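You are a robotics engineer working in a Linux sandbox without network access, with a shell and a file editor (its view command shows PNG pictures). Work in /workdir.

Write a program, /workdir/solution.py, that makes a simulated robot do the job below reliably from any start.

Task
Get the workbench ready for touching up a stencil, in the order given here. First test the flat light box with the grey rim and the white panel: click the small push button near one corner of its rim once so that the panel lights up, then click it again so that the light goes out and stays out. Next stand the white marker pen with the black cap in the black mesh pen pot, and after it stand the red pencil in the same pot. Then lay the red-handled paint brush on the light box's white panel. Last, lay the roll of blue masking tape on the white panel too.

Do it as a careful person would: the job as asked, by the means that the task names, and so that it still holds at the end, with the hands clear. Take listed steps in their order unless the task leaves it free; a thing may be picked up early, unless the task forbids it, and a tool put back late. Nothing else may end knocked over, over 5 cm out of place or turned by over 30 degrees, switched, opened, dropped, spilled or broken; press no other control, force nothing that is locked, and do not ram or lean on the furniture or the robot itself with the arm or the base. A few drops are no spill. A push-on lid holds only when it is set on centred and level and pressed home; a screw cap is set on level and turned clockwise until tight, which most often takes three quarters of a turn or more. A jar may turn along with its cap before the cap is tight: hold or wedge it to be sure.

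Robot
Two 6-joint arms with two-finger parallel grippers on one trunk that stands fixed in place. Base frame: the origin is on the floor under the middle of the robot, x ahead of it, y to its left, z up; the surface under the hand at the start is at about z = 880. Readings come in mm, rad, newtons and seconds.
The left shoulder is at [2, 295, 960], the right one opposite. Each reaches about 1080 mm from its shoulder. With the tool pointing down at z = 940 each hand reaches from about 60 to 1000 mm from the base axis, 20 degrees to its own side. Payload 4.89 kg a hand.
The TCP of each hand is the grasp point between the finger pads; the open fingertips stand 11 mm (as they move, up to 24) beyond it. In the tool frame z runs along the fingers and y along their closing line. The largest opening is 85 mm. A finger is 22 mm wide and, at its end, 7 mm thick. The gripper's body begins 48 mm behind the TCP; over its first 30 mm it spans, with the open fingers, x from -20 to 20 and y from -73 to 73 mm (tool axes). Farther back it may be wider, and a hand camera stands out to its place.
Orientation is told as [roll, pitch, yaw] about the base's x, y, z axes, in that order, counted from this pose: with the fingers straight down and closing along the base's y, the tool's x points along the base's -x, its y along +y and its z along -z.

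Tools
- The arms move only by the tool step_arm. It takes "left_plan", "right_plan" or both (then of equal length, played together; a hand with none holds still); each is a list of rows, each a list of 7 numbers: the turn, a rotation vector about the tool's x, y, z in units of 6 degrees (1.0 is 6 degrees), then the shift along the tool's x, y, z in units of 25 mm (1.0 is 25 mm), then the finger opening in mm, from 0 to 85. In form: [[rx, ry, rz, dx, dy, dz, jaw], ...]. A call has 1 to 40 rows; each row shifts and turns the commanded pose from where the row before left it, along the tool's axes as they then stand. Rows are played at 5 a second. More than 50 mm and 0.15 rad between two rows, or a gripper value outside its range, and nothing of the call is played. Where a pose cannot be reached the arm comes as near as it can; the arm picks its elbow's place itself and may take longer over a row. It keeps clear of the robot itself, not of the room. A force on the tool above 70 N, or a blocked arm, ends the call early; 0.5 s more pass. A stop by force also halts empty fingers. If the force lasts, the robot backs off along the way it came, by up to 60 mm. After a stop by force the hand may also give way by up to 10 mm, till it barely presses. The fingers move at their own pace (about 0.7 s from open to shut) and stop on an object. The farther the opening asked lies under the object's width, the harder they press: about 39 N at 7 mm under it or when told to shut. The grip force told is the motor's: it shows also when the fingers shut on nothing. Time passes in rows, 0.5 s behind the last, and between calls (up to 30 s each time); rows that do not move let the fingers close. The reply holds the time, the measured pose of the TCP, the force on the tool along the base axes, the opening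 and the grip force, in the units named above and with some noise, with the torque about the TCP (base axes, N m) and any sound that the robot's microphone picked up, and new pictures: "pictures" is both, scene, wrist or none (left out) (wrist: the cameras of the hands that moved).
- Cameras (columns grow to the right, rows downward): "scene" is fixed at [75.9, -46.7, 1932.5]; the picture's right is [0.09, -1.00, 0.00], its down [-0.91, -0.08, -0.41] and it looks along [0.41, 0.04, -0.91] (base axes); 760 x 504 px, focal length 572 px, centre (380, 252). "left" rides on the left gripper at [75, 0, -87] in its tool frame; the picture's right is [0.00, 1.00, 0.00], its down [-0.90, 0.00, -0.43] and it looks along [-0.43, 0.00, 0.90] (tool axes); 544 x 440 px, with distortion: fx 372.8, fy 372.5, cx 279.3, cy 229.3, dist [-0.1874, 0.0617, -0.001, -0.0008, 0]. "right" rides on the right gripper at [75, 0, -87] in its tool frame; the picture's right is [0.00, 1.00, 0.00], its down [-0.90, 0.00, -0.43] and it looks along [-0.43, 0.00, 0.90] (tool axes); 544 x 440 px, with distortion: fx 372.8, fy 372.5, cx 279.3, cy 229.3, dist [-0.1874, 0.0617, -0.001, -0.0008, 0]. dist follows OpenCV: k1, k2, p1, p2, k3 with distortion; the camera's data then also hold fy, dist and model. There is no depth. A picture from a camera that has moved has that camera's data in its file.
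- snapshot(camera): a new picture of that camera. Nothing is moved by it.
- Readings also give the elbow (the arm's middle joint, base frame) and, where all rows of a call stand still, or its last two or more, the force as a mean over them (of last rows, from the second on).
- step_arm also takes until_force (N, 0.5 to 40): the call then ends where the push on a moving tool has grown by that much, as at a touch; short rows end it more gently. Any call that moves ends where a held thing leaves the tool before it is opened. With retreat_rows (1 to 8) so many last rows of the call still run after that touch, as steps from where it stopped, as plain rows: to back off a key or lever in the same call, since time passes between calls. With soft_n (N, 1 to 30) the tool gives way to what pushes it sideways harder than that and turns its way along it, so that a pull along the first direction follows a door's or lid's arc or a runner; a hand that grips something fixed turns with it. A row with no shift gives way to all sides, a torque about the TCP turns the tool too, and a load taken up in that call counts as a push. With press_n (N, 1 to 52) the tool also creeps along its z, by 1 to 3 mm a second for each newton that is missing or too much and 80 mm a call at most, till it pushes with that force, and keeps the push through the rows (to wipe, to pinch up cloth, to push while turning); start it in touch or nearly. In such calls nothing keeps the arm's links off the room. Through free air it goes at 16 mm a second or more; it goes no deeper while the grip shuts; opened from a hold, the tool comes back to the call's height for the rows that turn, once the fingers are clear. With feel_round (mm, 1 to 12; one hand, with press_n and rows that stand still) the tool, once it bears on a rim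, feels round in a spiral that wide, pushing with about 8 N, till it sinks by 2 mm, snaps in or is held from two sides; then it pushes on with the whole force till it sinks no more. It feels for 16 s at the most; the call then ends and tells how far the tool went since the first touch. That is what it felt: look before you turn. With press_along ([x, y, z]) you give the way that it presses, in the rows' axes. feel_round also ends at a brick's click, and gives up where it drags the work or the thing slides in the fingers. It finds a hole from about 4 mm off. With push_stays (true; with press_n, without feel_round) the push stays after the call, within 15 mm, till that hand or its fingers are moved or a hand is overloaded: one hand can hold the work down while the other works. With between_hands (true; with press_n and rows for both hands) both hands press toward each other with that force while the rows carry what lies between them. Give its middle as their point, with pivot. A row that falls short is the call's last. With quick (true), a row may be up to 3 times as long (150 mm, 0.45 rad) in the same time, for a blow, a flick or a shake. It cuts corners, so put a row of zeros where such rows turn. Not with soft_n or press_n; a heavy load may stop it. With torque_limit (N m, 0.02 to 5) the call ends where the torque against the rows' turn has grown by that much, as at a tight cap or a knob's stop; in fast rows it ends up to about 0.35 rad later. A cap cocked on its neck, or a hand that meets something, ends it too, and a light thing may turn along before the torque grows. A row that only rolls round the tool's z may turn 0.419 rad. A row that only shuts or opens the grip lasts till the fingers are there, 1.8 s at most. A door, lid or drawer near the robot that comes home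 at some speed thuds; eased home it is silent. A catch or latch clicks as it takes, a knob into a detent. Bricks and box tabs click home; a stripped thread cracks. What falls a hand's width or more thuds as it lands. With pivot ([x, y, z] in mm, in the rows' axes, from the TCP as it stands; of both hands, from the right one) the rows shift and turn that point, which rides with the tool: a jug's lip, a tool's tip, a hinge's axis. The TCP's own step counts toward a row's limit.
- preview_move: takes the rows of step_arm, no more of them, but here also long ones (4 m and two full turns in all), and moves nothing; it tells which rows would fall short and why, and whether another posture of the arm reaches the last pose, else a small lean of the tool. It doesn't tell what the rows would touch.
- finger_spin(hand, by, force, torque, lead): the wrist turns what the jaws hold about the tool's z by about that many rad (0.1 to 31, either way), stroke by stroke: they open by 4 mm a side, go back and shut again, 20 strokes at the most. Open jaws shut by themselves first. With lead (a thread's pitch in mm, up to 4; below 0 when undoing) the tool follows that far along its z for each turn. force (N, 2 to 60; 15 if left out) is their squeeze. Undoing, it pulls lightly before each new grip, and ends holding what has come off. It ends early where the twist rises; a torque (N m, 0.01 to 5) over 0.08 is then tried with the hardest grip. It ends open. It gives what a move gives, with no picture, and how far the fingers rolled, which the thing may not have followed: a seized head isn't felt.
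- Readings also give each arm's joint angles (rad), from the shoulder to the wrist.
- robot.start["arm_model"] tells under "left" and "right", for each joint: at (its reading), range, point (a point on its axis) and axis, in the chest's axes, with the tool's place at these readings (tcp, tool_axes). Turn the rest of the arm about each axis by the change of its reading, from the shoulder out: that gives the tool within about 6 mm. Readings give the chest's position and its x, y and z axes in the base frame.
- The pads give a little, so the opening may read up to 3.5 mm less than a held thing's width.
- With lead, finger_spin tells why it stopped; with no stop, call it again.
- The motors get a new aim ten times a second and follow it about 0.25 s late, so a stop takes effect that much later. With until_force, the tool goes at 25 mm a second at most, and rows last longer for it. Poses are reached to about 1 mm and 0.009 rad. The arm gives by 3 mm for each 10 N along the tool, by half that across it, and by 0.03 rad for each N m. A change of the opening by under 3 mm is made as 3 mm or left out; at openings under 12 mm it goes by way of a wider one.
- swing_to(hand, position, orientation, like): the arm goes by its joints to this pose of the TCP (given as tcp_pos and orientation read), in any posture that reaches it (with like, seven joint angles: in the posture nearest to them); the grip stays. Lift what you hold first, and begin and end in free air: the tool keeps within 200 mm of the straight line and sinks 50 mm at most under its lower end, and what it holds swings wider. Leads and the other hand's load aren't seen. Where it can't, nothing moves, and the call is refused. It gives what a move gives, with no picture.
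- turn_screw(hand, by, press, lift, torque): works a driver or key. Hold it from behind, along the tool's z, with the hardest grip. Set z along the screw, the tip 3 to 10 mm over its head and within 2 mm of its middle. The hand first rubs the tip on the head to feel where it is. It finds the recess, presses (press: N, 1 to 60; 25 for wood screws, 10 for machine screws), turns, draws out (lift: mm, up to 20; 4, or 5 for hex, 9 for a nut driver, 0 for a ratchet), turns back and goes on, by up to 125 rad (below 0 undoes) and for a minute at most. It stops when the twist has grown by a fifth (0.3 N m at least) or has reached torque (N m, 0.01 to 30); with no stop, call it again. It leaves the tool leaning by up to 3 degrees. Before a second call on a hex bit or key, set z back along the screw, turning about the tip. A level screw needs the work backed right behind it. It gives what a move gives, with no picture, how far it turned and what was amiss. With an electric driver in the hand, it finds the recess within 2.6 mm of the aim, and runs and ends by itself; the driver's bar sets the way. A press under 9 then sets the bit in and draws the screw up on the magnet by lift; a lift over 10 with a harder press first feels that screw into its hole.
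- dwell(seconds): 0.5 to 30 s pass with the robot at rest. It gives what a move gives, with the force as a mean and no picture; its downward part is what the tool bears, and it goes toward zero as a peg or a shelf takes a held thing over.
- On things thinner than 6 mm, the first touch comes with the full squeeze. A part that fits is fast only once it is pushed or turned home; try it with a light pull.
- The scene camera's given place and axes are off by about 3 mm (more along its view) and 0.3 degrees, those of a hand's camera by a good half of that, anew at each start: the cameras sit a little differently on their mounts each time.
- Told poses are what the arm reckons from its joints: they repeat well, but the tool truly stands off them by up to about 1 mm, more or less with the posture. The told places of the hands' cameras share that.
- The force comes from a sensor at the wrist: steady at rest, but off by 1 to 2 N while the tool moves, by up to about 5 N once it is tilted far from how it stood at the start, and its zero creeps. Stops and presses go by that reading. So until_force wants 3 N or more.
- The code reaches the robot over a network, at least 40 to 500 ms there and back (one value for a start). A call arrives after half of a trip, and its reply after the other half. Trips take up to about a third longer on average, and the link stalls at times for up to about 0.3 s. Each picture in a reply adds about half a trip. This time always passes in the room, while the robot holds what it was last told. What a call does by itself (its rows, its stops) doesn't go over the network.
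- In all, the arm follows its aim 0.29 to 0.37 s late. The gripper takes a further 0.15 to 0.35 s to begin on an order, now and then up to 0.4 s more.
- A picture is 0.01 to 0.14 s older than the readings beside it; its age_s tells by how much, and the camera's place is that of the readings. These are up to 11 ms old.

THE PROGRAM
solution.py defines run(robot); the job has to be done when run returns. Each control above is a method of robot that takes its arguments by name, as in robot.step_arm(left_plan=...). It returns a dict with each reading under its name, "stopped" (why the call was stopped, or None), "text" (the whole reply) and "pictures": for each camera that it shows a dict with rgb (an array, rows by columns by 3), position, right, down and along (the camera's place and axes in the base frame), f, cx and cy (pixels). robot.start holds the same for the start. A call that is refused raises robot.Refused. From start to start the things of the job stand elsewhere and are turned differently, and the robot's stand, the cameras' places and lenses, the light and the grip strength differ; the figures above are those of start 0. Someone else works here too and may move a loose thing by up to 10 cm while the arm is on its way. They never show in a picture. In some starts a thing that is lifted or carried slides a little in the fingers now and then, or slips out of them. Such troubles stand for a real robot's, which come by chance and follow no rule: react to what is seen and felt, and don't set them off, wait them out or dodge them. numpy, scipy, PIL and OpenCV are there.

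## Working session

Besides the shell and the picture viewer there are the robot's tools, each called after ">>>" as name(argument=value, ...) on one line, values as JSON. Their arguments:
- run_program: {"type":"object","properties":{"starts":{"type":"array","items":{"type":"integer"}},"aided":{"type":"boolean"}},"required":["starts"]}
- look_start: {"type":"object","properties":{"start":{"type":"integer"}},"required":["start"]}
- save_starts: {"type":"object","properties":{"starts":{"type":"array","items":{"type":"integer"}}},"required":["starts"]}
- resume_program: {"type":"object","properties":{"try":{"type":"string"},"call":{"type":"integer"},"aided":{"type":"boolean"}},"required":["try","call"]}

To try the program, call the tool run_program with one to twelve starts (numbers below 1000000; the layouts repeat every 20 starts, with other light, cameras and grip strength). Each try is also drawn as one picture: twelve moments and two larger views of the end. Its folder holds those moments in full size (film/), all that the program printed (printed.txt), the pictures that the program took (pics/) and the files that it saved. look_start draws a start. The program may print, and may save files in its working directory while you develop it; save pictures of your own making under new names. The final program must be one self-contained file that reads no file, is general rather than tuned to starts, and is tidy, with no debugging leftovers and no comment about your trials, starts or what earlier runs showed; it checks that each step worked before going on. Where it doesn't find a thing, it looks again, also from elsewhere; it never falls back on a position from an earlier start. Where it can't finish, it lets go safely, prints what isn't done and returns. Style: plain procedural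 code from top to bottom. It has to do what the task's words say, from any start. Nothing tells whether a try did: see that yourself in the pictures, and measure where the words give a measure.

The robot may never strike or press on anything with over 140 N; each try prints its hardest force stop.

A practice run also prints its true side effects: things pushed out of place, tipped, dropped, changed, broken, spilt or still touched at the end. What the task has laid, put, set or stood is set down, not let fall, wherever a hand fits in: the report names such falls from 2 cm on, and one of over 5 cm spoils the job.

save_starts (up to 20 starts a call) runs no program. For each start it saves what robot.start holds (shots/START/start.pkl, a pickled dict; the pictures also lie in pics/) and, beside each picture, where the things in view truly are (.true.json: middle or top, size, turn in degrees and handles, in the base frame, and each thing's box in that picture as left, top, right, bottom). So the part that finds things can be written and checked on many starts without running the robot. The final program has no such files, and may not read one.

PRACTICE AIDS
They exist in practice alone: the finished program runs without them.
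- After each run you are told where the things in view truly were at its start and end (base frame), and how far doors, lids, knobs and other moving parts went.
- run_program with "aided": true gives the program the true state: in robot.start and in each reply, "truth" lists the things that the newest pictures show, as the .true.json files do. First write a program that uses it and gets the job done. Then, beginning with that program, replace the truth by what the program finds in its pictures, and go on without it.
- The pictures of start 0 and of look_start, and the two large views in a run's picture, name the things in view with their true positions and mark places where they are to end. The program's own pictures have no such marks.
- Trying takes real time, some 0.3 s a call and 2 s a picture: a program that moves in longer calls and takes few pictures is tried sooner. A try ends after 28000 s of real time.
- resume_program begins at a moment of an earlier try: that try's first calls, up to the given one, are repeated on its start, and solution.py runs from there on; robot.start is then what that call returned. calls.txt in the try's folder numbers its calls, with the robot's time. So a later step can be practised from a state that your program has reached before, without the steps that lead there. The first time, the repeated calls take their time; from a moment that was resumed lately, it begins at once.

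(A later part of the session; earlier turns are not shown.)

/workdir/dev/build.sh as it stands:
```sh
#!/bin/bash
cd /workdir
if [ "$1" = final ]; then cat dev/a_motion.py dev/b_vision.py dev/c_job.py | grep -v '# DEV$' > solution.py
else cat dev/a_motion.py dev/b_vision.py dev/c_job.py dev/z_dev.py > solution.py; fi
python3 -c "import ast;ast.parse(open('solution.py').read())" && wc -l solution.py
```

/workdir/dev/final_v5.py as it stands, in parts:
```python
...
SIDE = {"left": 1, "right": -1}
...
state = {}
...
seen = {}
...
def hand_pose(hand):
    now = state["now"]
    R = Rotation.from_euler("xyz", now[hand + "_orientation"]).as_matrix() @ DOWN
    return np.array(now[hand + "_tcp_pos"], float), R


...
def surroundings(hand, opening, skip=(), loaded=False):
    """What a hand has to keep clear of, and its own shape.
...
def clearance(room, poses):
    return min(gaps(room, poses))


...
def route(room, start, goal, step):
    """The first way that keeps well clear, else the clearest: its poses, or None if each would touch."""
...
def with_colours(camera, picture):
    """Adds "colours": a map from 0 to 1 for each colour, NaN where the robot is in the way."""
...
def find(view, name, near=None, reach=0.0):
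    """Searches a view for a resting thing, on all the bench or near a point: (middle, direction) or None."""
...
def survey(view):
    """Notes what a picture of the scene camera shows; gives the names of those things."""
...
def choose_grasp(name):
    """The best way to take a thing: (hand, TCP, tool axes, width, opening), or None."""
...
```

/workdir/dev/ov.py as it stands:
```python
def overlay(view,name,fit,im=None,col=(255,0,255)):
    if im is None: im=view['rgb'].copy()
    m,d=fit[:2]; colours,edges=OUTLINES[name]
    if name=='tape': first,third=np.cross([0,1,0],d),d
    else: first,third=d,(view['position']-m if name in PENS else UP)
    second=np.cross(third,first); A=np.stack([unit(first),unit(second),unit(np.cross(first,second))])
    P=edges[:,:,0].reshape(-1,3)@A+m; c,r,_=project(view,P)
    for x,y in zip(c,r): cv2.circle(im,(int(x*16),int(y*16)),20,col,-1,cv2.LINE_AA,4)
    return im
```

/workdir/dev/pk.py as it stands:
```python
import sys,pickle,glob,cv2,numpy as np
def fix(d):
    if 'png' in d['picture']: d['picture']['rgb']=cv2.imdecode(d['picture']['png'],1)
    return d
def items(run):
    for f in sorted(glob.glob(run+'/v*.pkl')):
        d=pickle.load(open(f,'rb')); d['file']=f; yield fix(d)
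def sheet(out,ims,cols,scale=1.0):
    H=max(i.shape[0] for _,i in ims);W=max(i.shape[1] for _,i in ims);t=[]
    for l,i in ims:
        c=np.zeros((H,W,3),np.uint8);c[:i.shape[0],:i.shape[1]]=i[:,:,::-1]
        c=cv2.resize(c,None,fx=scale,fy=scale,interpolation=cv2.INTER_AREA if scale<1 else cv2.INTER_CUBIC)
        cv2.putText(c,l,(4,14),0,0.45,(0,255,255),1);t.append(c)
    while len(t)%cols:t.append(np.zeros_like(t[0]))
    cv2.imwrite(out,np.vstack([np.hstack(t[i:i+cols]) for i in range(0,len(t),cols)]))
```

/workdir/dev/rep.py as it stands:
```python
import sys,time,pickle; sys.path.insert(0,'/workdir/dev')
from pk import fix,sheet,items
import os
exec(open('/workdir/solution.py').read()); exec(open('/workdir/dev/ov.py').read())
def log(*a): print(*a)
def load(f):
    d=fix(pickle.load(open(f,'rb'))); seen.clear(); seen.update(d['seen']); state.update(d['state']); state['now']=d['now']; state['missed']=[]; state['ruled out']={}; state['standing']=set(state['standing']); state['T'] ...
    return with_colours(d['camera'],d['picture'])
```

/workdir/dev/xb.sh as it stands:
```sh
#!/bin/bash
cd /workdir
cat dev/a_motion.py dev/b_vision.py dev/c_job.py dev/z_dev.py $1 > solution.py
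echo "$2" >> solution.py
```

>>> run_program(starts=[410,411,412,413,414,415,416,417,418,419])

```text
start 410: the program ran to its end; ended at 280 s after 100 calls; force stops 0; side effects: none; picture: runs/047_start410/film.png
truly, at the start (base frame, mm): light box power button middle [720.0, 5.0, 902.0], slid to -0.0 (shut 0.0, open 2.0); black marker middle [348.0, -45.0, 888.0], turned 90.0 degrees; pen pot middle [233.0, 38.0, 929.0], turned -94.0 degrees; pencil middle [363.0, -240.0, 884.0], turned -104.0 degrees; paint brush middle [226.0, -193.0, 888.0], turned 82.0 degrees; light box top top [571.0, -160.0, 902.0], turned 90.0 degrees; masking tape middle [224.0, 158.0, 906.0], turned 73.0 degrees; iron heat dial middle [490.0, 185.0, 967.0], turned to 0.0 degrees (shut 0.0, open 270.0); funnel middle [675.0, 160.0, 1492.0], turned -90.0 degrees; iron middle [505.0, 185.0, 964.0], turned 180.0 degrees; iron cord middle [520.0, 245.0, 901.0]; ceramic iron rest middle [505.0, 185.0, 884.0], turned 90.0 degrees; iron plug middle [788.0, 160.0, 1060.0], turned -90.0 degrees; light box middle [580.0, -160.0, 891.0], turned 90.0 degrees; heat gun switch middle [559.0, 394.0, 932.0], slid to -0.0 (shut 0.0, open 12.0); marker cap middle [398.0, -45.0, 888.0], turned 90.0 degrees
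truly, at the end (base frame, mm): light box power button middle [720.0, 5.0, 902.0], slid to -0.0 (shut 0.0, open 2.0); black marker middle [249.0, 36.0, 945.0], turned 9.0 degrees; pen pot middle [233.0, 38.0, 929.0], turned -94.0 degrees; pencil middle [242.0, 51.0, 955.0], turned -135.0 degrees; paint brush middle [523.0, -204.0, 910.0], turned 90.0 degrees; light box top top [571.0, -160.0, 902.0], turned 90.0 degrees; masking tape middle [224.0, 158.0, 906.0], turned 73.0 degrees; iron heat dial middle [490.0, 185.0, 967.0], turned to 0.0 degrees (shut 0.0, open 270.0); heat gun switch middle [559.0, 394.0, 932.0], slid to -0.0 (shut 0.0, open 12.0); mixing cup middle [295.0, 400.0, 928.0], turned 90.0 degrees; heat gun middle [556.0, 456.0, 911.0], turned 90.0 degrees; iron cord middle [520.0, 245.0, 901.0]; iron middle [505.0, 185.0, 964.0], turned 180.0 degrees; ceramic iron rest middle [505.0, 185.0, 884.0], turned 90.0 degrees; steel plate for the heat gun middle [552.0, 470.0, 881.0], turned 90.0 degrees; stirring stick middle [220.0, 400.0, 882.0], turned 90.0 degrees
truly, parts that move: light box power button slides from 0 (shut) to 2 (open) mm: -0 at the start, -0 to 1.3 on the way, -0 at the end; iron heat dial turns from 0 (shut) to 270 (open) degrees: 0 at the start, 0 to 0 on the way, 0 at the end; heat gun switch slides from 0 (shut) to 12 (open) mm: -0 at the start, -0 to -0 on the way, -0 at the end
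Not done: lay the tape on the panel.

start 411: the program ran to its end; ended at 286 s after 111 calls; force stops 0; side effects: none; picture: runs/047_start411/film.png
truly, at the start (base frame, mm): light box power button middle [820.0, 105.0, 902.0], slid to -0.0 (shut 0.0, open 2.0); black marker middle [448.0, 55.0, 888.0], turned 90.0 degrees; pen pot middle [430.0, 160.0, 929.0], turned 90.0 degrees; pencil middle [422.0, -52.0, 884.0], turned -74.0 degrees; paint brush middle [316.0, 2.0, 888.0], turned -102.0 degrees; light box top top [671.0, -60.0, 902.0], turned 90.0 degrees; masking tape middle [324.0, 258.0, 906.0], turned 73.0 degrees; iron heat dial middle [590.0, 286.0, 967.0], turned to 0.0 degrees (shut 0.0, open 270.0); iron middle [605.0, 286.0, 964.0], turned 180.0 degrees; iron cord middle [620.0, 346.0, 901.0]; heat gun switch middle [658.0, 494.0, 932.0], slid to -0.0 (shut 0.0, open 12.0); heat gun middle [656.0, 557.0, 911.0], turned 90.0 degrees; mixing cup middle [395.0, 500.0, 928.0], turned 90.0 degrees; ceramic iron rest middle [605.0, 285.0, 884.0], turned 90.0 degrees; iron plug middle [888.0, 260.0, 1060.0], turned -90.0 degrees; steel plate for the heat gun middle [652.0, 570.0, 881.0], turned 90.0 degrees
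truly, at the end (base frame, mm): light box power button middle [820.0, 105.0, 902.0], slid to -0.0 (shut 0.0, open 2.0); black marker middle [446.0, 161.0, 945.0], turned 22.0 degrees; pen pot middle [430.0, 160.0, 929.0], turned 90.0 degrees; pencil middle [439.0, 172.0, 955.0], turned -140.0 degrees; paint brush middle [626.0, -107.0, 910.0], turned -90.0 degrees; light box top top [671.0, -60.0, 902.0], turned 90.0 degrees; masking tape middle [720.0, 40.0, 914.0], turned 75.0 degrees; marker cap middle [462.0, 164.0, 993.0], turned 22.0 degrees; iron heat dial middle [590.0, 286.0, 967.0], turned to 0.0 degrees (shut 0.0, open 270.0); mixing cup middle [395.0, 500.0, 928.0], turned 90.0 degrees; iron middle [605.0, 286.0, 964.0], turned 180.0 degrees; iron cord middle [616.0, 336.0, 904.0]; stirring stick middle [320.0, 500.0, 882.0], turned 90.0 degrees; ceramic iron rest middle [605.0, 285.0, 884.0], turned 90.0 degrees; spare black shirt panel middle [579.0, -485.0, 880.0], its own corners [[843.0, -685.0, 880.0], [848.0, -287.0, 880.0], [314.0, -313.0, 880.0], [314.0, -650.0, 880.0]], 100% lying open; heat gun middle [656.0, 557.0, 911.0], turned 90.0 degrees
truly, parts that move: light box power button slides from 0 (shut) to 2 (open) mm: -0 at the start, -0 to 1.4 on the way, -0 at the end; iron heat dial turns from 0 (shut) to 270 (open) degrees: 0 at the start, 0 to 0 on the way, 0 at the end; heat gun switch slides from 0 (shut) to 12 (open) mm: -0 at the start, -0 to -0 on the way, -0 at the end; kitchen scale tare button slides from 0 (shut) to 2 (open) mm: -0 at the start, -0 to -0 on the way, -0 at the end
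All steps are done.

start 412: the program ran to its end; ended at 291 s after 113 calls; force stops 0; side effects: none; picture: runs/047_start412/film.png
truly, at the start (base frame, mm): light box power button middle [820.0, 55.0, 902.0], slid to -0.0 (shut 0.0, open 2.0); black marker middle [448.0, 5.0, 888.0], turned 90.0 degrees; pen pot middle [367.0, 81.0, 929.0], turned -176.0 degrees; pencil middle [437.0, -181.0, 884.0], turned -77.0 degrees; paint brush middle [361.0, -145.0, 888.0], turned 90.0 degrees; light box top top [671.0, -110.0, 902.0], turned 90.0 degrees; masking tape middle [324.0, 208.0, 906.0], turned 73.0 degrees; iron heat dial middle [590.0, 235.0, 967.0], turned to 0.0 degrees (shut 0.0, open 270.0); marker cap middle [498.0, 5.0, 888.0], turned 90.0 degrees
truly, at the end (base frame, mm): light box power button middle [820.0, 55.0, 902.0], slid to -0.0 (shut 0.0, open 2.0); black marker middle [383.0, 83.0, 945.0], turned 11.0 degrees; pen pot middle [367.0, 81.0, 929.0], turned -176.0 degrees; pencil middle [384.0, 70.0, 958.0], turned 7.0 degrees; paint brush middle [624.0, -158.0, 910.0], turned 90.0 degrees; light box top top [671.0, -110.0, 902.0], turned 90.0 degrees; masking tape middle [720.0, -11.0, 914.0], turned 74.0 degrees; mixing cup middle [395.0, 450.0, 928.0], turned 90.0 degrees; iron heat dial middle [589.0, 236.0, 967.0], turned to 0.0 degrees (shut 0.0, open 270.0); stirring stick middle [320.0, 450.0, 882.0], turned 90.0 degrees; iron cord middle [594.0, 282.0, 907.0]; iron middle [604.0, 236.0, 964.0], turned 180.0 degrees; marker cap middle [400.0, 83.0, 993.0], turned 11.0 degrees; heat gun middle [656.0, 506.0, 911.0], turned 90.0 degrees; heat gun switch middle [659.0, 444.0, 932.0], slid to -0.0 (shut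 0.0, open 12.0); ceramic iron rest middle [605.0, 235.0, 884.0], turned 90.0 degrees
truly, parts that move: light box power button slides from 0 (shut) to 2 (open) mm: -0 at the start, -0 to 0.9 on the way, -0 at the end; iron heat dial turns from 0 (shut) to 270 (open) degrees: 0 at the start, 0 to 0 on the way, 0 at the end; heat gun switch slides from 0 (shut) to 12 (open) mm: -0 at the start, -0 to -0 on the way, -0 at the end; kitchen scale tare button slides from 0 (shut) to 2 (open) mm: -0 at the start, -0 to -0 on the way, -0 at the end
All steps are done.

start 413: the program ran to its end; ended at 317 s after 114 calls; force stops 0; side effects: none; picture: runs/047_start413/film.png
truly, at the start (base frame, mm): light box power button middle [820.0, 5.0, 902.0], slid to -0.0 (shut 0.0, open 2.0); black marker middle [448.0, -45.0, 888.0], turned 90.0 degrees; pen pot middle [430.0, 60.0, 929.0], turned 90.0 degrees; pencil middle [398.0, -351.0, 884.0], turned -176.0 degrees; paint brush middle [340.0, -100.0, 888.0], turned 90.0 degrees; light box top top [671.0, -160.0, 902.0], turned 90.0 degrees; masking tape middle [324.0, 158.0, 906.0], turned 73.0 degrees; iron heat dial middle [590.0, 185.0, 967.0], turned to 0.0 degrees (shut 0.0, open 270.0); marker cap middle [498.0, -45.0, 888.0], turned 90.0 degrees; iron middle [605.0, 185.0, 964.0], turned 180.0 degrees; light box middle [680.0, -160.0, 891.0], turned 90.0 degrees; ceramic iron rest middle [605.0, 185.0, 884.0], turned 90.0 degrees
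truly, at the end (base frame, mm): light box power button middle [820.0, 5.0, 902.0], slid to -0.0 (shut 0.0, open 2.0); black marker middle [445.0, 62.0, 945.0], turned 12.0 degrees; pen pot middle [430.0, 60.0, 929.0], turned 90.0 degrees; pencil middle [445.0, 50.0, 956.0], turned 179.0 degrees; paint brush middle [625.0, -208.0, 910.0], turned 91.0 degrees; light box top top [671.0, -160.0, 902.0], turned 90.0 degrees; masking tape middle [720.0, -60.0, 914.0], turned 73.0 degrees; mixing cup middle [395.0, 400.0, 928.0], turned 90.0 degrees; stirring stick middle [320.0, 400.0, 882.0], turned 90.0 degrees; iron heat dial middle [590.0, 185.0, 967.0], turned to 0.0 degrees (shut 0.0, open 270.0); kitchen scale tare button middle [339.0, 525.0, 899.0], slid to -0.0 (shut 0.0, open 2.0); heat gun middle [656.0, 456.0, 911.0], turned 90.0 degrees; iron cord middle [607.0, 238.0, 902.0]; heat gun switch middle [659.0, 394.0, 932.0], slid to -0.0 (shut 0.0, open 12.0); marker cap middle [463.0, 62.0, 992.0], turned 12.0 degrees; iron middle [605.0, 185.0, 964.0], turned 180.0 degrees
truly, parts that move: light box power button slides from 0 (shut) to 2 (open) mm: -0 at the start, -0 to 1.2 on the way, -0 at the end; iron heat dial turns from 0 (shut) to 270 (open) degrees: 0 at the start, 0 to 0 on the way, 0 at the end; heat gun switch slides from 0 (shut) to 12 (open) mm: -0 at the start, -0 to -0 on the way, -0 at the end; kitchen scale tare button slides from 0 (shut) to 2 (open) mm: -0 at the start, -0 to -0 on the way, -0 at the end
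All steps are done.

start 414: the program ran to its end; ended at 323 s after 114 calls; force stops 0; side effects: none; picture: runs/047_start414/film.png
truly, at the start (base frame, mm): light box power button middle [720.0, 5.0, 902.0], slid to -0.0 (shut 0.0, open 2.0); black marker middle [348.0, -45.0, 888.0], turned 90.0 degrees; pen pot middle [330.0, 60.0, 929.0], turned 90.0 degrees; pencil middle [346.0, -189.0, 884.0], turned 105.0 degrees; paint brush middle [243.0, -216.0, 888.0], turned 110.0 degrees; light box top top [571.0, -160.0, 902.0], turned 90.0 degrees; masking tape middle [224.0, 158.0, 906.0], turned 73.0 degrees; iron heat dial middle [490.0, 185.0, 967.0], turned to 0.0 degrees (shut 0.0, open 270.0); iron middle [505.0, 185.0, 964.0], turned 180.0 degrees; marker cap middle [398.0, -45.0, 888.0], turned 90.0 degrees; ceramic iron rest middle [505.0, 185.0, 884.0], turned 90.0 degrees; light box middle [580.0, -160.0, 891.0], turned 90.0 degrees; iron cord middle [520.0, 245.0, 901.0]
truly, at the end (base frame, mm): light box power button middle [720.0, 5.0, 902.0], slid to -0.0 (shut 0.0, open 2.0); black marker middle [344.0, 69.0, 945.0], turned 26.0 degrees; pen pot middle [330.0, 60.0, 929.0], turned 90.0 degrees; pencil middle [345.0, 57.0, 955.0], turned -179.0 degrees; paint brush middle [526.0, -208.0, 910.0], turned 91.0 degrees; light box top top [571.0, -160.0, 902.0], turned 90.0 degrees; masking tape middle [619.0, -62.0, 914.0], turned 75.0 degrees; iron heat dial middle [488.0, 185.0, 967.0], turned to 0.0 degrees (shut 0.0, open 270.0); heat gun switch middle [559.0, 394.0, 932.0], slid to -0.0 (shut 0.0, open 12.0); mixing cup middle [295.0, 400.0, 928.0], turned 90.0 degrees; heat gun middle [556.0, 456.0, 911.0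], turned 90.0 degrees; iron cord middle [525.0, 236.0, 903.0]; iron middle [503.0, 185.0, 964.0], turned -180.0 degrees; ceramic iron rest middle [505.0, 185.0, 884.0], turned 90.0 degrees; steel plate for the heat gun middle [552.0, 470.0, 881.0], turned 90.0 degrees; marker cap middle [360.0, 74.0, 993.0], turned 26.0 degrees
truly, parts that move: light box power button slides from 0 (shut) to 2 (open) mm: -0 at the start, -0 to 1.2 on the way, -0 at the end; iron heat dial turns from 0 (shut) to 270 (open) degrees: 0 at the start, 0 to 0 on the way, 0 at the end; heat gun switch slides from 0 (shut) to 12 (open) mm: -0 at the start, -0 to -0 on the way, -0 at the end; kitchen scale tare button slides from 0 (shut) to 2 (open) mm: -0 at the start, -0 to -0 on the way, -0 at the end
All steps are done.

start 415: the program ran to its end; ended at 318 s after 114 calls; force stops 0; side effects: none; picture: runs/047_start415/film.png
truly, at the start (base frame, mm): light box power button middle [720.0, 105.0, 902.0], slid to -0.0 (shut 0.0, open 2.0); black marker middle [348.0, 55.0, 888.0], turned 90.0 degrees; pen pot middle [334.0, 133.0, 929.0], turned 108.0 degrees; pencil middle [304.0, -219.0, 884.0], turned 162.0 degrees; paint brush middle [240.0, 0.0, 888.0], turned 90.0 degrees; light box top top [571.0, -60.0, 902.0], turned 90.0 degrees; masking tape middle [223.0, 263.0, 906.0], turned 72.0 degrees; iron heat dial middle [490.0, 285.0, 967.0], turned to 0.0 degrees (shut 0.0, open 270.0); iron middle [505.0, 285.0, 964.0], turned 180.0 degrees; iron cord middle [521.0, 347.0, 901.0]; iron plug middle [788.0, 260.0, 1060.0], turned -90.0 degrees; ceramic iron rest middle [505.0, 285.0, 884.0], turned 90.0 degrees; heat gun switch middle [559.0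, 494.0, 932.0], slid to -0.0 (shut 0.0, open 12.0); heat gun middle [556.0, 556.0, 911.0], turned 90.0 degrees; marker cap middle [398.0, 55.0, 888.0], turned 90.0 degrees; mixing cup middle [295.0, 500.0, 928.0], turned 90.0 degrees
truly, at the end (base frame, mm): light box power button middle [720.0, 105.0, 902.0], slid to -0.0 (shut 0.0, open 2.0); black marker middle [349.0, 134.0, 945.0], turned 10.0 degrees; pen pot middle [334.0, 133.0, 929.0], turned 108.0 degrees; pencil middle [346.0, 123.0, 955.0], turned 159.0 degrees; paint brush middle [524.0, -104.0, 910.0], turned 90.0 degrees; light box top top [571.0, -60.0, 902.0], turned 90.0 degrees; masking tape middle [619.0, 39.0, 914.0], turned 73.0 degrees; iron heat dial middle [490.0, 286.0, 967.0], turned to 0.0 degrees (shut 0.0, open 270.0); iron middle [504.0, 286.0, 964.0], turned 180.0 degrees; iron cord middle [503.0, 336.0, 905.0]; marker cap middle [366.0, 134.0, 993.0], turned 10.0 degrees; ceramic iron rest middle [505.0, 285.0, 884.0], turned 90.0 degrees; mixing cup middle [295.0, 500.0, 928.0], turned 90.0 degrees; spare black shirt panel middle [479.0, -485.0, 880.0], its own corners [[743.0, -686.0, 880.0], [748.0, -288.0, 880.0], [214.0, -313.0, 880.0], [214.0, -650.0, 880.0]], 100% lying open; heat gun middle [556.0, 556.0, 911.0], turned 90.0 degrees; stirring stick middle [220.0, 500.0, 882.0], turned 90.0 degrees
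truly, parts that move: light box power button slides from 0 (shut) to 2 (open) mm: -0 at the start, -0 to 1.3 on the way, -0 at the end; iron heat dial turns from 0 (shut) to 270 (open) degrees: 0 at the start, 0 to 0 on the way, 0 at the end; heat gun switch slides from 0 (shut) to 12 (open) mm: -0 at the start, -0 to -0 on the way, -0 at the end
All steps are done.

start 416: the program ran to its end; ended at 316 s after 110 calls; force stops 0; side effects: none; picture: runs/047_start416/film.png
truly, at the start (base frame, mm): light box power button middle [720.0, 5.0, 902.0], slid to -0.0 (shut 0.0, open 2.0); black marker middle [348.0, -45.0, 888.0], turned 90.0 degrees; pen pot middle [330.0, 60.0, 929.0], turned 90.0 degrees; pencil middle [364.0, -216.0, 884.0], turned 84.0 degrees; paint brush middle [240.0, -100.0, 888.0], turned 90.0 degrees; light box top top [571.0, -160.0, 902.0], turned 90.0 degrees; masking tape middle [224.0, 158.0, 906.0], turned 73.0 degrees; iron heat dial middle [490.0, 185.0, 967.0], turned to 0.0 degrees (shut 0.0, open 270.0); tub of green ink middle [675.0, -370.0, 1471.0], turned -90.0 degrees; iron middle [505.0, 185.0, 964.0], turned 180.0 degrees; iron cord middle [520.0, 245.0, 901.0]; ceramic iron rest middle [505.0, 185.0, 884.0], turned 90.0 degrees; iron plug middle [788.0, 160.0, 1060.0], turned -90.0 degrees; light box middle [580.0, -160.0, 891.0], turned 90.0 degrees; marker cap middle [398.0, -45.0, 888.0], turned 90.0 degrees; heat gun switch middle [559.0, 394.0, 932.0], slid to -0.0 (shut 0.0, open 12.0)
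truly, at the end (base frame, mm): light box power button middle [720.0, 5.0, 902.0], slid to -0.0 (shut 0.0, open 2.0); black marker middle [344.0, 62.0, 945.0], turned 8.0 degrees; pen pot middle [330.0, 60.0, 929.0], turned 90.0 degrees; pencil middle [345.0, 50.0, 956.0], turned 178.0 degrees; paint brush middle [524.0, -209.0, 910.0], turned 91.0 degrees; light box top top [571.0, -160.0, 902.0], turned 90.0 degrees; masking tape middle [620.0, -62.0, 914.0], turned 74.0 degrees; iron heat dial middle [489.0, 186.0, 967.0], turned to 0.0 degrees (shut 0.0, open 270.0); heat gun switch middle [559.0, 394.0, 932.0], slid to -0.0 (shut 0.0, open 12.0); mixing cup middle [295.0, 400.0, 928.0], turned 90.0 degrees; heat gun middle [556.0, 456.0, 911.0], turned 90.0 degrees; iron cord middle [523.0, 236.0, 902.0]; iron middle [504.0, 186.0, 964.0], turned -180.0 degrees; ceramic iron rest middle [505.0, 185.0, 884.0], turned 90.0 degrees; steel plate for the heat gun middle [552.0, 470.0, 881.0], turned 90.0 degrees; marker cap middle [363.0, 62.0, 992.0], turned 8.0 degrees
truly, parts that move: light box power button slides from 0 (shut) to 2 (open) mm: -0 at the start, -0 to 1.6 on the way, -0 at the end; iron heat dial turns from 0 (shut) to 270 (open) degrees: 0 at the start, 0 to 0 on the way, 0 at the end; heat gun switch slides from 0 (shut) to 12 (open) mm: -0 at the start, -0 to -0 on the way, -0 at the end; kitchen scale tare button slides from 0 (shut) to 2 (open) mm: -0 at the start, -0 to -0 on the way, -0 at the end
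All steps are done.

start 417: the program ran to its end; ended at 285 s after 111 calls; force stops 0; side effects: none; picture: runs/047_start417/film.png
truly, at the start (base frame, mm): light box power button middle [770.0, 105.0, 902.0], slid to -0.0 (shut 0.0, open 2.0); black marker middle [398.0, 55.0, 888.0], turned 90.0 degrees; pen pot middle [380.0, 160.0, 929.0], turned 90.0 degrees; pencil middle [349.0, -95.0, 884.0], turned 85.0 degrees; paint brush middle [290.0, 0.0, 888.0], turned 90.0 degrees; light box top top [621.0, -60.0, 902.0], turned 90.0 degrees; masking tape middle [274.0, 258.0, 906.0], turned 73.0 degrees; iron heat dial middle [540.0, 285.0, 967.0], turned to 0.0 degrees (shut 0.0, open 270.0); kitchen timer middle [725.0, 400.0, 1447.0], turned -90.0 degrees; funnel middle [725.0, 260.0, 1492.0], turned -90.0 degrees; iron middle [555.0, 285.0, 964.0], turned 180.0 degrees; iron cord middle [570.0, 345.0, 901.0]; ceramic iron rest middle [555.0, 285.0, 884.0], turned 90.0 degrees; iron plug middle [838.0, 260.0, 1060.0], turned -90.0 degrees; heat gun switch middle [609.0, 494.0, 932.0], slid to -0.0 (shut 0.0, open 12.0); marker cap middle [448.0, 55.0, 888.0], turned 90.0 degrees
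truly, at the end (base frame, mm): light box power button middle [770.0, 105.0, 902.0], slid to -0.0 (shut 0.0, open 2.0); black marker middle [396.0, 167.0, 946.0], turned 20.0 degrees; pen pot middle [380.0, 160.0, 929.0], turned 90.0 degrees; pencil middle [396.0, 156.0, 955.0], turned -177.0 degrees; paint brush middle [574.0, -106.0, 910.0], turned 90.0 degrees; light box top top [621.0, -60.0, 902.0], turned 90.0 degrees; masking tape middle [670.0, 38.0, 914.0], turned 70.0 degrees; iron heat dial middle [546.0, 289.0, 967.0], turned to 0.0 degrees (shut 0.0, open 270.0); marker cap middle [410.0, 170.0, 994.0], turned 20.0 degrees; iron middle [561.0, 288.0, 964.0], turned 177.0 degrees; iron cord middle [555.0, 335.0, 902.0]; mixing cup middle [345.0, 500.0, 928.0], turned 90.0 degrees; ceramic iron rest middle [555.0, 285.0, 884.0], turned 90.0 degrees; spare black shirt panel middle [529.0, -485.0, 880.0], its own corners [[793.0, -686.0, 880.0], [798.0, -288.0, 880.0], [264.0, -313.0, 880.0], [264.0, -650.0, 880.0]], 100% lying open; heat gun middle [606.0, 556.0, 911.0], turned 90.0 degrees; stirring stick middle [270.0, 500.0, 882.0], turned 90.0 degrees
truly, parts that move: light box power button slides from 0 (shut) to 2 (open) mm: -0 at the start, -0 to 2 on the way, -0 at the end; iron heat dial turns from 0 (shut) to 270 (open) degrees: 0 at the start, 0 to 0 on the way, 0 at the end; heat gun switch slides from 0 (shut) to 12 (open) mm: -0 at the start, -0 to -0 on the way, -0 at the end; kitchen scale tare button slides from 0 (shut) to 2 (open) mm: -0 at the start, -0 to -0 on the way, -0 at the end
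All steps are done.

start 418: the program ran to its end; ended at 334 s after 110 calls; force stops 0; side effects: none; picture: runs/047_start418/film.png
truly, at the start (base frame, mm): light box power button middle [720.0, 55.0, 902.0], slid to -0.0 (shut 0.0, open 2.0); black marker middle [348.0, 5.0, 888.0], turned 90.0 degrees; pen pot middle [291.0, 72.0, 929.0], turned -87.0 degrees; pencil middle [358.0, -144.0, 884.0], turned 89.0 degrees; paint brush middle [233.0, -220.0, 888.0], turned -89.0 degrees; light box top top [571.0, -110.0, 902.0], turned 90.0 degrees; masking tape middle [224.0, 208.0, 906.0], turned 73.0 degrees; iron heat dial middle [490.0, 235.0, 967.0], turned to 0.0 degrees (shut 0.0, open 270.0); marker cap middle [398.0, 5.0, 888.0], turned 90.0 degrees; iron middle [505.0, 235.0, 964.0], turned 180.0 degrees; ceramic iron rest middle [505.0, 235.0, 884.0], turned 90.0 degrees; funnel middle [675.0, 210.0, 1492.0], turned -90.0 degrees; iron cord middle [520.0, 295.0, 901.0]; light box middle [580.0, -110.0, 891.0], turned 90.0 degrees
truly, at the end (base frame, mm): light box power button middle [720.0, 55.0, 902.0], slid to -0.0 (shut 0.0, open 2.0); black marker middle [307.0, 74.0, 945.0], turned 12.0 degrees; pen pot middle [291.0, 72.0, 929.0], turned -87.0 degrees; pencil middle [304.0, 62.0, 955.0], turned 168.0 degrees; paint brush middle [523.0, -151.0, 910.0], turned -91.0 degrees; light box top top [571.0, -110.0, 902.0], turned 90.0 degrees; masking tape middle [618.0, -10.0, 914.0], turned 84.0 degrees; iron heat dial middle [490.0, 235.0, 967.0], turned to 0.0 degrees (shut 0.0, open 270.0); iron middle [505.0, 236.0, 964.0], turned 180.0 degrees; iron cord middle [519.0, 287.0, 903.0]; mixing cup middle [295.0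, 450.0, 928.0], turned 90.0 degrees; heat gun middle [556.0, 506.0, 911.0], turned 90.0 degrees; ceramic iron rest middle [505.0, 235.0, 884.0], turned 90.0 degrees; marker cap middle [324.0, 74.0, 993.0], turned 12.0 degrees; spare black shirt panel middle [479.0, -535.0, 880.0], its own corners [[743.0, -736.0, 880.0], [748.0, -338.0, 880.0], [214.0, -363.0, 880.0], [214.0, -700.0, 880.0]], 100% lying open; steel plate for the heat gun middle [552.0, 520.0, 881.0], turned 90.0 degrees
truly, parts that move: light box power button slides from 0 (shut) to 2 (open) mm: -0 at the start, -0 to 1.1 on the way, -0 at the end; iron heat dial turns from 0 (shut) to 270 (open) degrees: 0 at the start, 0 to 0 on the way, 0 at the end; heat gun switch slides from 0 (shut) to 12 (open) mm: -0 at the start, -0 to -0 on the way, -0 at the end; kitchen scale tare button slides from 0 (shut) to 2 (open) mm: -0 at the start, -0 to -0 on the way, -0 at the end
All steps are done.

start 419: the program ran to its end; ended at 279 s after 112 calls; force stops 0; side effects: none; picture: runs/047_start419/film.png
truly, at the start (base frame, mm): light box power button middle [820.0, 55.0, 902.0], slid to -0.0 (shut 0.0, open 2.0); black marker middle [448.0, 5.0, 888.0], turned 90.0 degrees; pen pot middle [439.0, 89.0, 929.0], turned -82.0 degrees; pencil middle [416.0, -110.0, 884.0], turned 101.0 degrees; paint brush middle [315.0, -11.0, 888.0], turned -80.0 degrees; light box top top [671.0, -110.0, 902.0], turned 90.0 degrees; masking tape middle [324.0, 208.0, 906.0], turned 73.0 degrees; iron heat dial middle [590.0, 235.0, 967.0], turned to 0.0 degrees (shut 0.0, open 270.0); iron middle [605.0, 235.0, 964.0], turned 180.0 degrees; iron cord middle [620.0, 295.0, 901.0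]; mixing cup middle [395.0, 450.0, 928.0], turned 90.0 degrees; ceramic iron rest middle [605.0, 235.0, 884.0], turned 90.0 degrees; heat gun switch middle [659.0, 444.0, 932.0], slid to -0.0 (shut 0.0, open 12.0); heat gun middle [656.0, 506.0, 911.0], turned 90.0 degrees; marker cap middle [498.0, 5.0, 888.0], turned 90.0 degrees; light box middle [680.0, -110.0, 891.0], turned 90.0 degrees
truly, at the end (base frame, mm): light box power button middle [820.0, 55.0, 902.0], slid to -0.0 (shut 0.0, open 2.0); black marker middle [455.0, 93.0, 945.0], turned 8.0 degrees; pen pot middle [439.0, 89.0, 929.0], turned -82.0 degrees; pencil middle [454.0, 82.0, 955.0], turned 167.0 degrees; paint brush middle [625.0, -152.0, 910.0], turned -90.0 degrees; light box top top [671.0, -110.0, 902.0], turned 90.0 degrees; masking tape middle [720.0, -11.0, 914.0], turned 75.0 degrees; iron heat dial middle [588.0, 236.0, 967.0], turned to 0.0 degrees (shut 0.0, open 270.0); marker cap middle [472.0, 93.0, 992.0], turned 8.0 degrees; iron middle [602.0, 236.0, 964.0], turned 180.0 degrees; iron cord middle [617.0, 289.0, 904.0]; heat gun middle [656.0, 506.0, 911.0], turned 90.0 degrees; heat gun switch middle [659.0, 444.0, 932.0], slid to -0.0 (shut 0.0, open 12.0); ceramic iron rest middle [605.0, 235.0, 884.0], turned 90.0 degrees; spare black shirt panel middle [579.0, -535.0, 880.0], its own corners [[843.0, -736.0, 880.0], [848.0, -338.0, 880.0], [314.0, -363.0, 880.0], [314.0, -700.0, 880.0]], 100% lying open; steel plate for the heat gun middle [652.0, 520.0, 881.0], turned 90.0 degrees
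truly, parts that move: light box power button slides from 0 (shut) to 2 (open) mm: -0 at the start, -0 to 2 on the way, -0 at the end; iron heat dial turns from 0 (shut) to 270 (open) degrees: 0 at the start, 0 to 0 on the way, 0 at the end; heat gun switch slides from 0 (shut) to 12 (open) mm: -0 at the start, -0 to -0 on the way, -0 at the end; kitchen scale tare button slides from 0 (shut) to 2 (open) mm: -0 at the start, -0 to -0 on the way, -0 at the end
All steps are done.
```

```bash
cd /workdir && cmp solution.py dev/final_v5.py && tail -32 runs/047_start410/calls.txt | tr '\n' ';'; echo; ls runs/047_start410/pics | grep png | tail -18 | tr '\n' ' '; echo; sed -n 1,40p dev/t_moved.py
```

```text
69 188.8 s step_arm;70 191.8 s step_arm;71 195.7 s step_arm;72 195.9 s snapshot;73 196.7 s snapshot;74 203.8 s step_arm;75 204.1 s snapshot;76 206.0 s step_arm;77 207.6 s step_arm;78 212.3 s step_arm;79 212.5 s snapshot;80 214.3 s step_arm;81 216.8 s step_arm;82 220.7 s step_arm;83 222.4 s step_arm;84 225.8 s step_arm;85 230.7 s step_arm;86 232.3 s step_arm;87 232.6 s snapshot;88 235.9 s step_arm;89 238.1 s step_arm;90 238.4 s snapshot;91 242.6 s step_arm;92 242.8 s snapshot;93 247.4 s snapshot;94 252.0 s snapshot;95 256.8 s snapshot;96 261.3 s snapshot;97 266.1 s snapshot;98 270.7 s snapshot;99 275.4 s snapshot;100 280.1 s snapshot;
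068_right.png 079_left.png 085_left.png 091_scene.png 092_scene.png 094_right.png 099_right.png 109_scene.png 112_right.png 114_scene.png 115_scene.png 116_scene.png 117_scene.png 118_scene.png 119_scene.png 120_scene.png 121_scene.png 122_scene.png 
import glob,pickle,re,sys
from multiprocessing import Pool
exec(open('/workdir/dev/rep.py').read())
def log(*a): pass
jobs=[]; lay_={}
for f in sorted(glob.glob('runs/02[0238]*/log.txt')): lay_[int(f.split('start')[1].split('/')[0])%20]=f
for f in lay_.values():
    pic=None; step=None; done=set()
    for l in open(f):
        if l.startswith('STEP'): step=l.split()[1]
        if l.startswith('PIC'): pic=int(l.split()[1])
        if ' low (' in l and step not in done: done.add(step); jobs.append((f.replace('log.txt','v%03d.pkl'%pic),step))
def one(j):
    f,name=j; load(f); out=[]
    now=dict(state['now'])
    for h in SIDE: now[h+'_tcp_pos']=[420.,345.*SIDE[h],1130.]; now[h+'_orientation']=[0,0,0.]; now[h+'_opening']=85
    state['now']=now
    seen0=dict(seen); m0,d=seen[name]; rnd=np.random.default_rng(abs(hash(f))%1000); n=0
    if name=='tape': d=UP; m0=np.array([*m0[:2],BENCH+12.5])
    for _ in range(2000):
        if n>=int(sys.argv[1]): break
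        by=rnd.uniform(40,100)*heading(rnd.uniform(0,2*np.pi)); seen.update(seen0); m=m0+by
        if len(sys.argv)>2:
            m=m0; note('pot',(seen['pot'][0]+by,seen['pot'][1])); room=surroundings('right',0,['pot',*state['standing']])
            ringp=ring(seen['pot'][0]+8*UP,UP,38,2.); sp=room['spheres'][room['spheres'][:,2]<930]
            if min(gap_to(ringp,room['prisms']),gap_between(ringp,sp))<1 or not within(ringp[:,:3],BENCH_TOP,-8).all(): continue
        seen[name]=(m,d)
        room=surroundings('right',0,[name]); b=body(name,m,d)
        if min(gap_to(b,room['prisms']),gap_between(b,room['spheres']))<1 or not within(b[:,:3],BENCH_TOP,-8).all(): continue
        n+=1; res='ok'
        for k in range(3):
            if choose_grasp(name): break
            s=name in SIZE and choose_stroke(name)
            if not s: res='NOPLAN%d'%k; break
            seen[name]=(seen[name][0]+48*s[3],d); res='draw%d'%(k+1)
            b=body(name,*seen[name])
            if min(gap_to(b,room['prisms']),gap_between(b,room['spheres']))<-3: res+='HIT'; break
        else: res='STUCK'
        out.append((name,res,f,m.round().tolist(),d.round(2).tolist(),seen['pot'][0].round().tolist()[:2],seen['box'][0].round().tolist()[:2]))
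    return out
```

View /workdir/runs/047_start410/film.png

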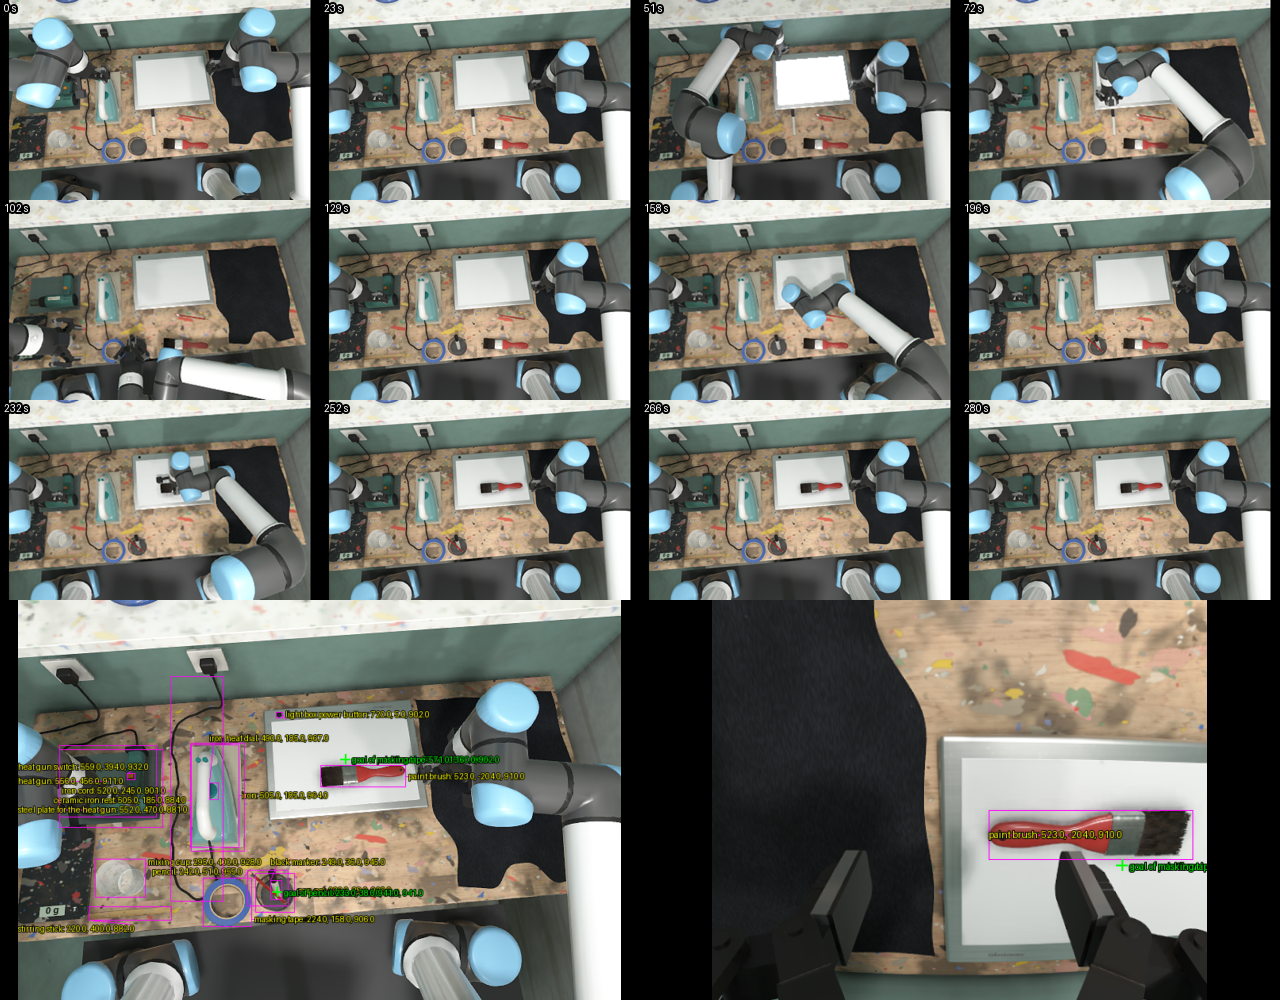

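```bash
cd /workdir && cat > dev/t410.py <<'E'
import cv2,numpy as np,json,sys,importlib.util
def mod(f):
    spec=importlib.util.spec_from_file_location('s',f); s=importlib.util.module_from_spec(spec); spec.loader.exec_module(s); return s
def load(f):
    j=json.load(open(f[:-4]+'.json')); p={k:np.array(v) if isinstance(v,list) else v for k,v in j.items()}
    p['rgb']=cv2.imread(f)[:,:,::-1].copy(); return p
for ver in sys.argv[1:]:
    s=mod(ver)
    now={}
    for h in s.SIDE: now[h+'_tcp_pos']=[420.,345.*s.SIDE[h],1130.]; now[h+'_orientation']=[0,0,0.]; now[h+'_opening']=85
    s.state.update({"now":now,"jaw": dict.fromkeys(s.SIDE, 85.0), "held": dict.fromkeys(s.SIDE),"tint": dict.fromkeys(["scene", *s.SIDE], np.ones(3)), "standing": {"marker","pencil"}, "missed": [],"ruled out": {}, "caught": set()})
    v=s.with_colours('scene',load('runs/047_start410/pics/114_scene.png'))
    s.seen['box']=s.find(v,'box'); s.seen['pot']=s.find(v,'pot')
    print(ver,s.survey(v)); print({k:(a.round(),b.round(2)) for k,(a,b) in s.seen.items()})
    for k in range(4):
        plan=s.choose_grasp('tape')
        if not plan: print('no plan'); break
        hand,p,R,w,o=plan
        room=s.surroundings(hand,85)
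        r=s.route(room,s.hand_pose(hand),(p-100*R[:,2],R),35.)
        r2=s.route(s.surroundings(hand,o),s.hand_pose(hand),(p-100*R[:,2],R),35.)
        print(hand,p.round(),R[:,0].round(2),o,'route open',bool(r),'gap',round(s.clearance(room,[(p-100*R[:,2],R)]),1),'route narrow',bool(r2))
        s.state['missed'].append((hand,p))
E
python3 dev/t410.py dev/final_v4.py dev/final_v5.py
```

```text
dev/final_v4.py ['box', 'iron', 'pot', 'brush', 'tape', 'marker', 'pencil']
{'box': (array([ 581., -152.,  902.]), array([1., 0., 0.])), 'pot': (array([231.,  45., 880.]), array([1., 0., 0.])), 'iron': (array([502., 199., 898.]), array([ 1.  , -0.01,  0.  ])), 'brush': (array([ 522., -196.,  910.]), array([-0.01,  1.  ,  0.  ])), 'tape': (array([223., 165., 898.]), array([0., 0., 1.])), 'marker': (array([246.,  42., 948.]), array([0.44, 0.06, 0.9 ])), 'pencil': (array([240.,  58., 957.]), array([-0.41, -0.41, -0.81]))}
left [223. 212. 914.] [-1.  0.  0.] 38.0 route open True gap 51.0 route narrow True
left [256. 199. 914.] [-0.71  0.71  0.  ] 38.0 route open True gap 31.9 route narrow True
left [189. 199. 914.] [-0.71 -0.71  0.  ] 38.0 route open True gap 49.9 route narrow True
left [189. 132. 914.] [-0.71  0.71  0.  ] 38.0 route open True gap 49.2 route narrow True
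dev/final_v5.py ['box', 'iron', 'pot', 'brush', 'tape', 'marker', 'pencil']
{'box': (array([ 581., -152.,  902.]), array([1., 0., 0.])), 'pot': (array([231.,  45., 880.]), array([1., 0., 0.])), 'iron': (array([502., 199., 898.]), array([ 1.  , -0.01,  0.  ])), 'brush': (array([ 522., -196.,  910.]), array([-0.01,  1.  ,  0.  ])), 'tape': (array([223., 165., 898.]), array([0., 0., 1.])), 'marker': (array([246.,  42., 948.]), array([0.44, 0.06, 0.9 ])), 'pencil': (array([240.,  58., 957.]), array([-0.41, -0.41, -0.81]))}
left [223. 212. 914.] [-1.  0.  0.] 38.0 route open True gap 51.0 route narrow True
left [256. 199. 914.] [-0.71  0.71  0.  ] 38.0 route open True gap 31.9 route narrow True
left [189. 199. 914.] [-0.71 -0.71  0.  ] 38.0 route open True gap 49.9 route narrow True
left [189. 132. 914.] [-0.71  0.71  0.  ] 38.0 route open True gap 49.2 route narrow True
```

```bash
cd /workdir && python3 - <<'E'
import json
for k in ('085_left','112_right','079_left'):
    j=json.load(open(f'runs/047_start410/pics/{k}.json')); print(k,j['position'],j['along'],j['right'])
E
sed -n 58,74p runs/047_start410/calls.txt | tr '\n' ';'
cat > /tmp/x_state.py <<'E'


def run(robot):
    for h in SIDE:
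        print(h, robot.start[h + "_tcp_pos"], robot.start[h + "_orientation"], robot.start[h + "_joint angles"], robot.start[h + "_opening"])
E
dev/xb.sh /tmp/x_state.py ''
```

```text
085_left [43.8, 227.4, 1287.5] [0.5439, -0.5461, -0.6371] [0.7084, 0.7058, -0.0002]
112_right [523.6, -94.8, 1111.4] [-0.0055, -0.4289, -0.9033] [0.9999, -0.0137, 0.0005]
079_left [43.7, 227.3, 1287.5] [0.5444, -0.5459, -0.637] [0.7084, 0.7058, 0.0005]
58 157.6 s step_arm;59 159.3 s step_arm;60 165.0 s step_arm;61 168.1 s step_arm;62 168.3 s snapshot;63 171.1 s step_arm;64 176.9 s step_arm;65 182.5 s step_arm;66 184.1 s step_arm;67 184.3 s snapshot;68 187.0 s step_arm;69 188.8 s step_arm;70 191.8 s step_arm;71 195.7 s step_arm;72 195.9 s snapshot;73 196.7 s snapshot;74 203.8 s step_arm;
```

>>> resume_program(try="047_start410", call=91)

```text
start 410: the program ran to its end; ended at 243 s after 0 calls; force stops 0; side effects: none; picture: runs/048_start410/film.png
truly, at the start (base frame, mm): light box power button middle [720.0, 5.0, 902.0], slid to -0.0 (shut 0.0, open 2.0); black marker middle [348.0, -45.0, 888.0], turned 90.0 degrees; pen pot middle [233.0, 38.0, 929.0], turned -94.0 degrees; pencil middle [363.0, -240.0, 884.0], turned -104.0 degrees; paint brush middle [226.0, -193.0, 888.0], turned 82.0 degrees; light box top top [571.0, -160.0, 902.0], turned 90.0 degrees; masking tape middle [224.0, 158.0, 906.0], turned 73.0 degrees; iron heat dial middle [490.0, 185.0, 967.0], turned to 0.0 degrees (shut 0.0, open 270.0); funnel middle [675.0, 160.0, 1492.0], turned -90.0 degrees; iron middle [505.0, 185.0, 964.0], turned 180.0 degrees; iron cord middle [520.0, 245.0, 901.0]; ceramic iron rest middle [505.0, 185.0, 884.0], turned 90.0 degrees; iron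 plug middle [788.0, 160.0, 1060.0], turned -90.0 degrees; light box middle [580.0, -160.0, 891.0], turned 90.0 degrees; heat gun switch middle [559.0, 394.0, 932.0], slid to -0.0 (shut 0.0, open 12.0); marker cap middle [398.0, -45.0, 888.0], turned 90.0 degrees
truly, at the end (base frame, mm): light box power button middle [720.0, 5.0, 902.0], slid to -0.0 (shut 0.0, open 2.0); black marker middle [249.0, 36.0, 945.0], turned 9.0 degrees; pen pot middle [233.0, 38.0, 929.0], turned -94.0 degrees; pencil middle [242.0, 51.0, 955.0], turned -135.0 degrees; paint brush middle [523.0, -204.0, 910.0], turned 90.0 degrees; light box top top [571.0, -160.0, 902.0], turned 90.0 degrees; masking tape middle [224.0, 158.0, 906.0], turned 73.0 degrees; iron heat dial middle [490.0, 185.0, 967.0], turned to 0.0 degrees (shut 0.0, open 270.0); heat gun switch middle [559.0, 394.0, 932.0], slid to -0.0 (shut 0.0, open 12.0); mixing cup middle [295.0, 400.0, 928.0], turned 90.0 degrees; heat gun middle [556.0, 456.0, 911.0], turned 90.0 degrees; iron cord middle [520.0, 245.0, 901.0]; iron middle [505.0, 185.0, 964.0], turned 180.0 degrees; ceramic iron rest middle [505.0, 185.0, 884.0], turned 90.0 degrees; steel plate for the heat gun middle [552.0, 470.0, 881.0], turned 90.0 degrees; stirring stick middle [220.0, 400.0, 882.0], turned 90.0 degrees
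truly, parts that move: light box power button slides from 0 (shut) to 2 (open) mm: -0 at the start, -0 to 1.3 on the way, -0 at the end; iron heat dial turns from 0 (shut) to 270 (open) degrees: 0 at the start, 0 to 0 on the way, 0 at the end; heat gun switch slides from 0 (shut) to 12 (open) mm: -0 at the start, -0 to -0 on the way, -0 at the end
left [420.2, 345.1, 1129.9] [0.0, -0.002, 0.002] [-0.168, -0.36, 0.0, 1.895, 1.536, 1.571, -0.166] 85.2
right [421.1, -345.4, 1129.2] [0.007, -0.002, 0.002] [-0.173, -0.358, 0.0, 1.895, 1.538, 1.564, -0.176] 73.2
```

```bash
cd /workdir && dev/build.sh && cat dev/rep.py
```

```text
1449 solution.py
import sys,time,pickle; sys.path.insert(0,'/workdir/dev')
from pk import fix,sheet,items
import os
exec(open('/workdir/solution.py').read()); exec(open('/workdir/dev/ov.py').read())
def log(*a): print(*a)
def load(f):
    d=fix(pickle.load(open(f,'rb'))); seen.clear(); seen.update(d['seen']); state.update(d['state']); state['now']=d['now']; state['missed']=[]; state['ruled out']={}; state['standing']=set(state['standing']); state['T']=d['truth']
    return with_colours(d['camera'],d['picture'])
```

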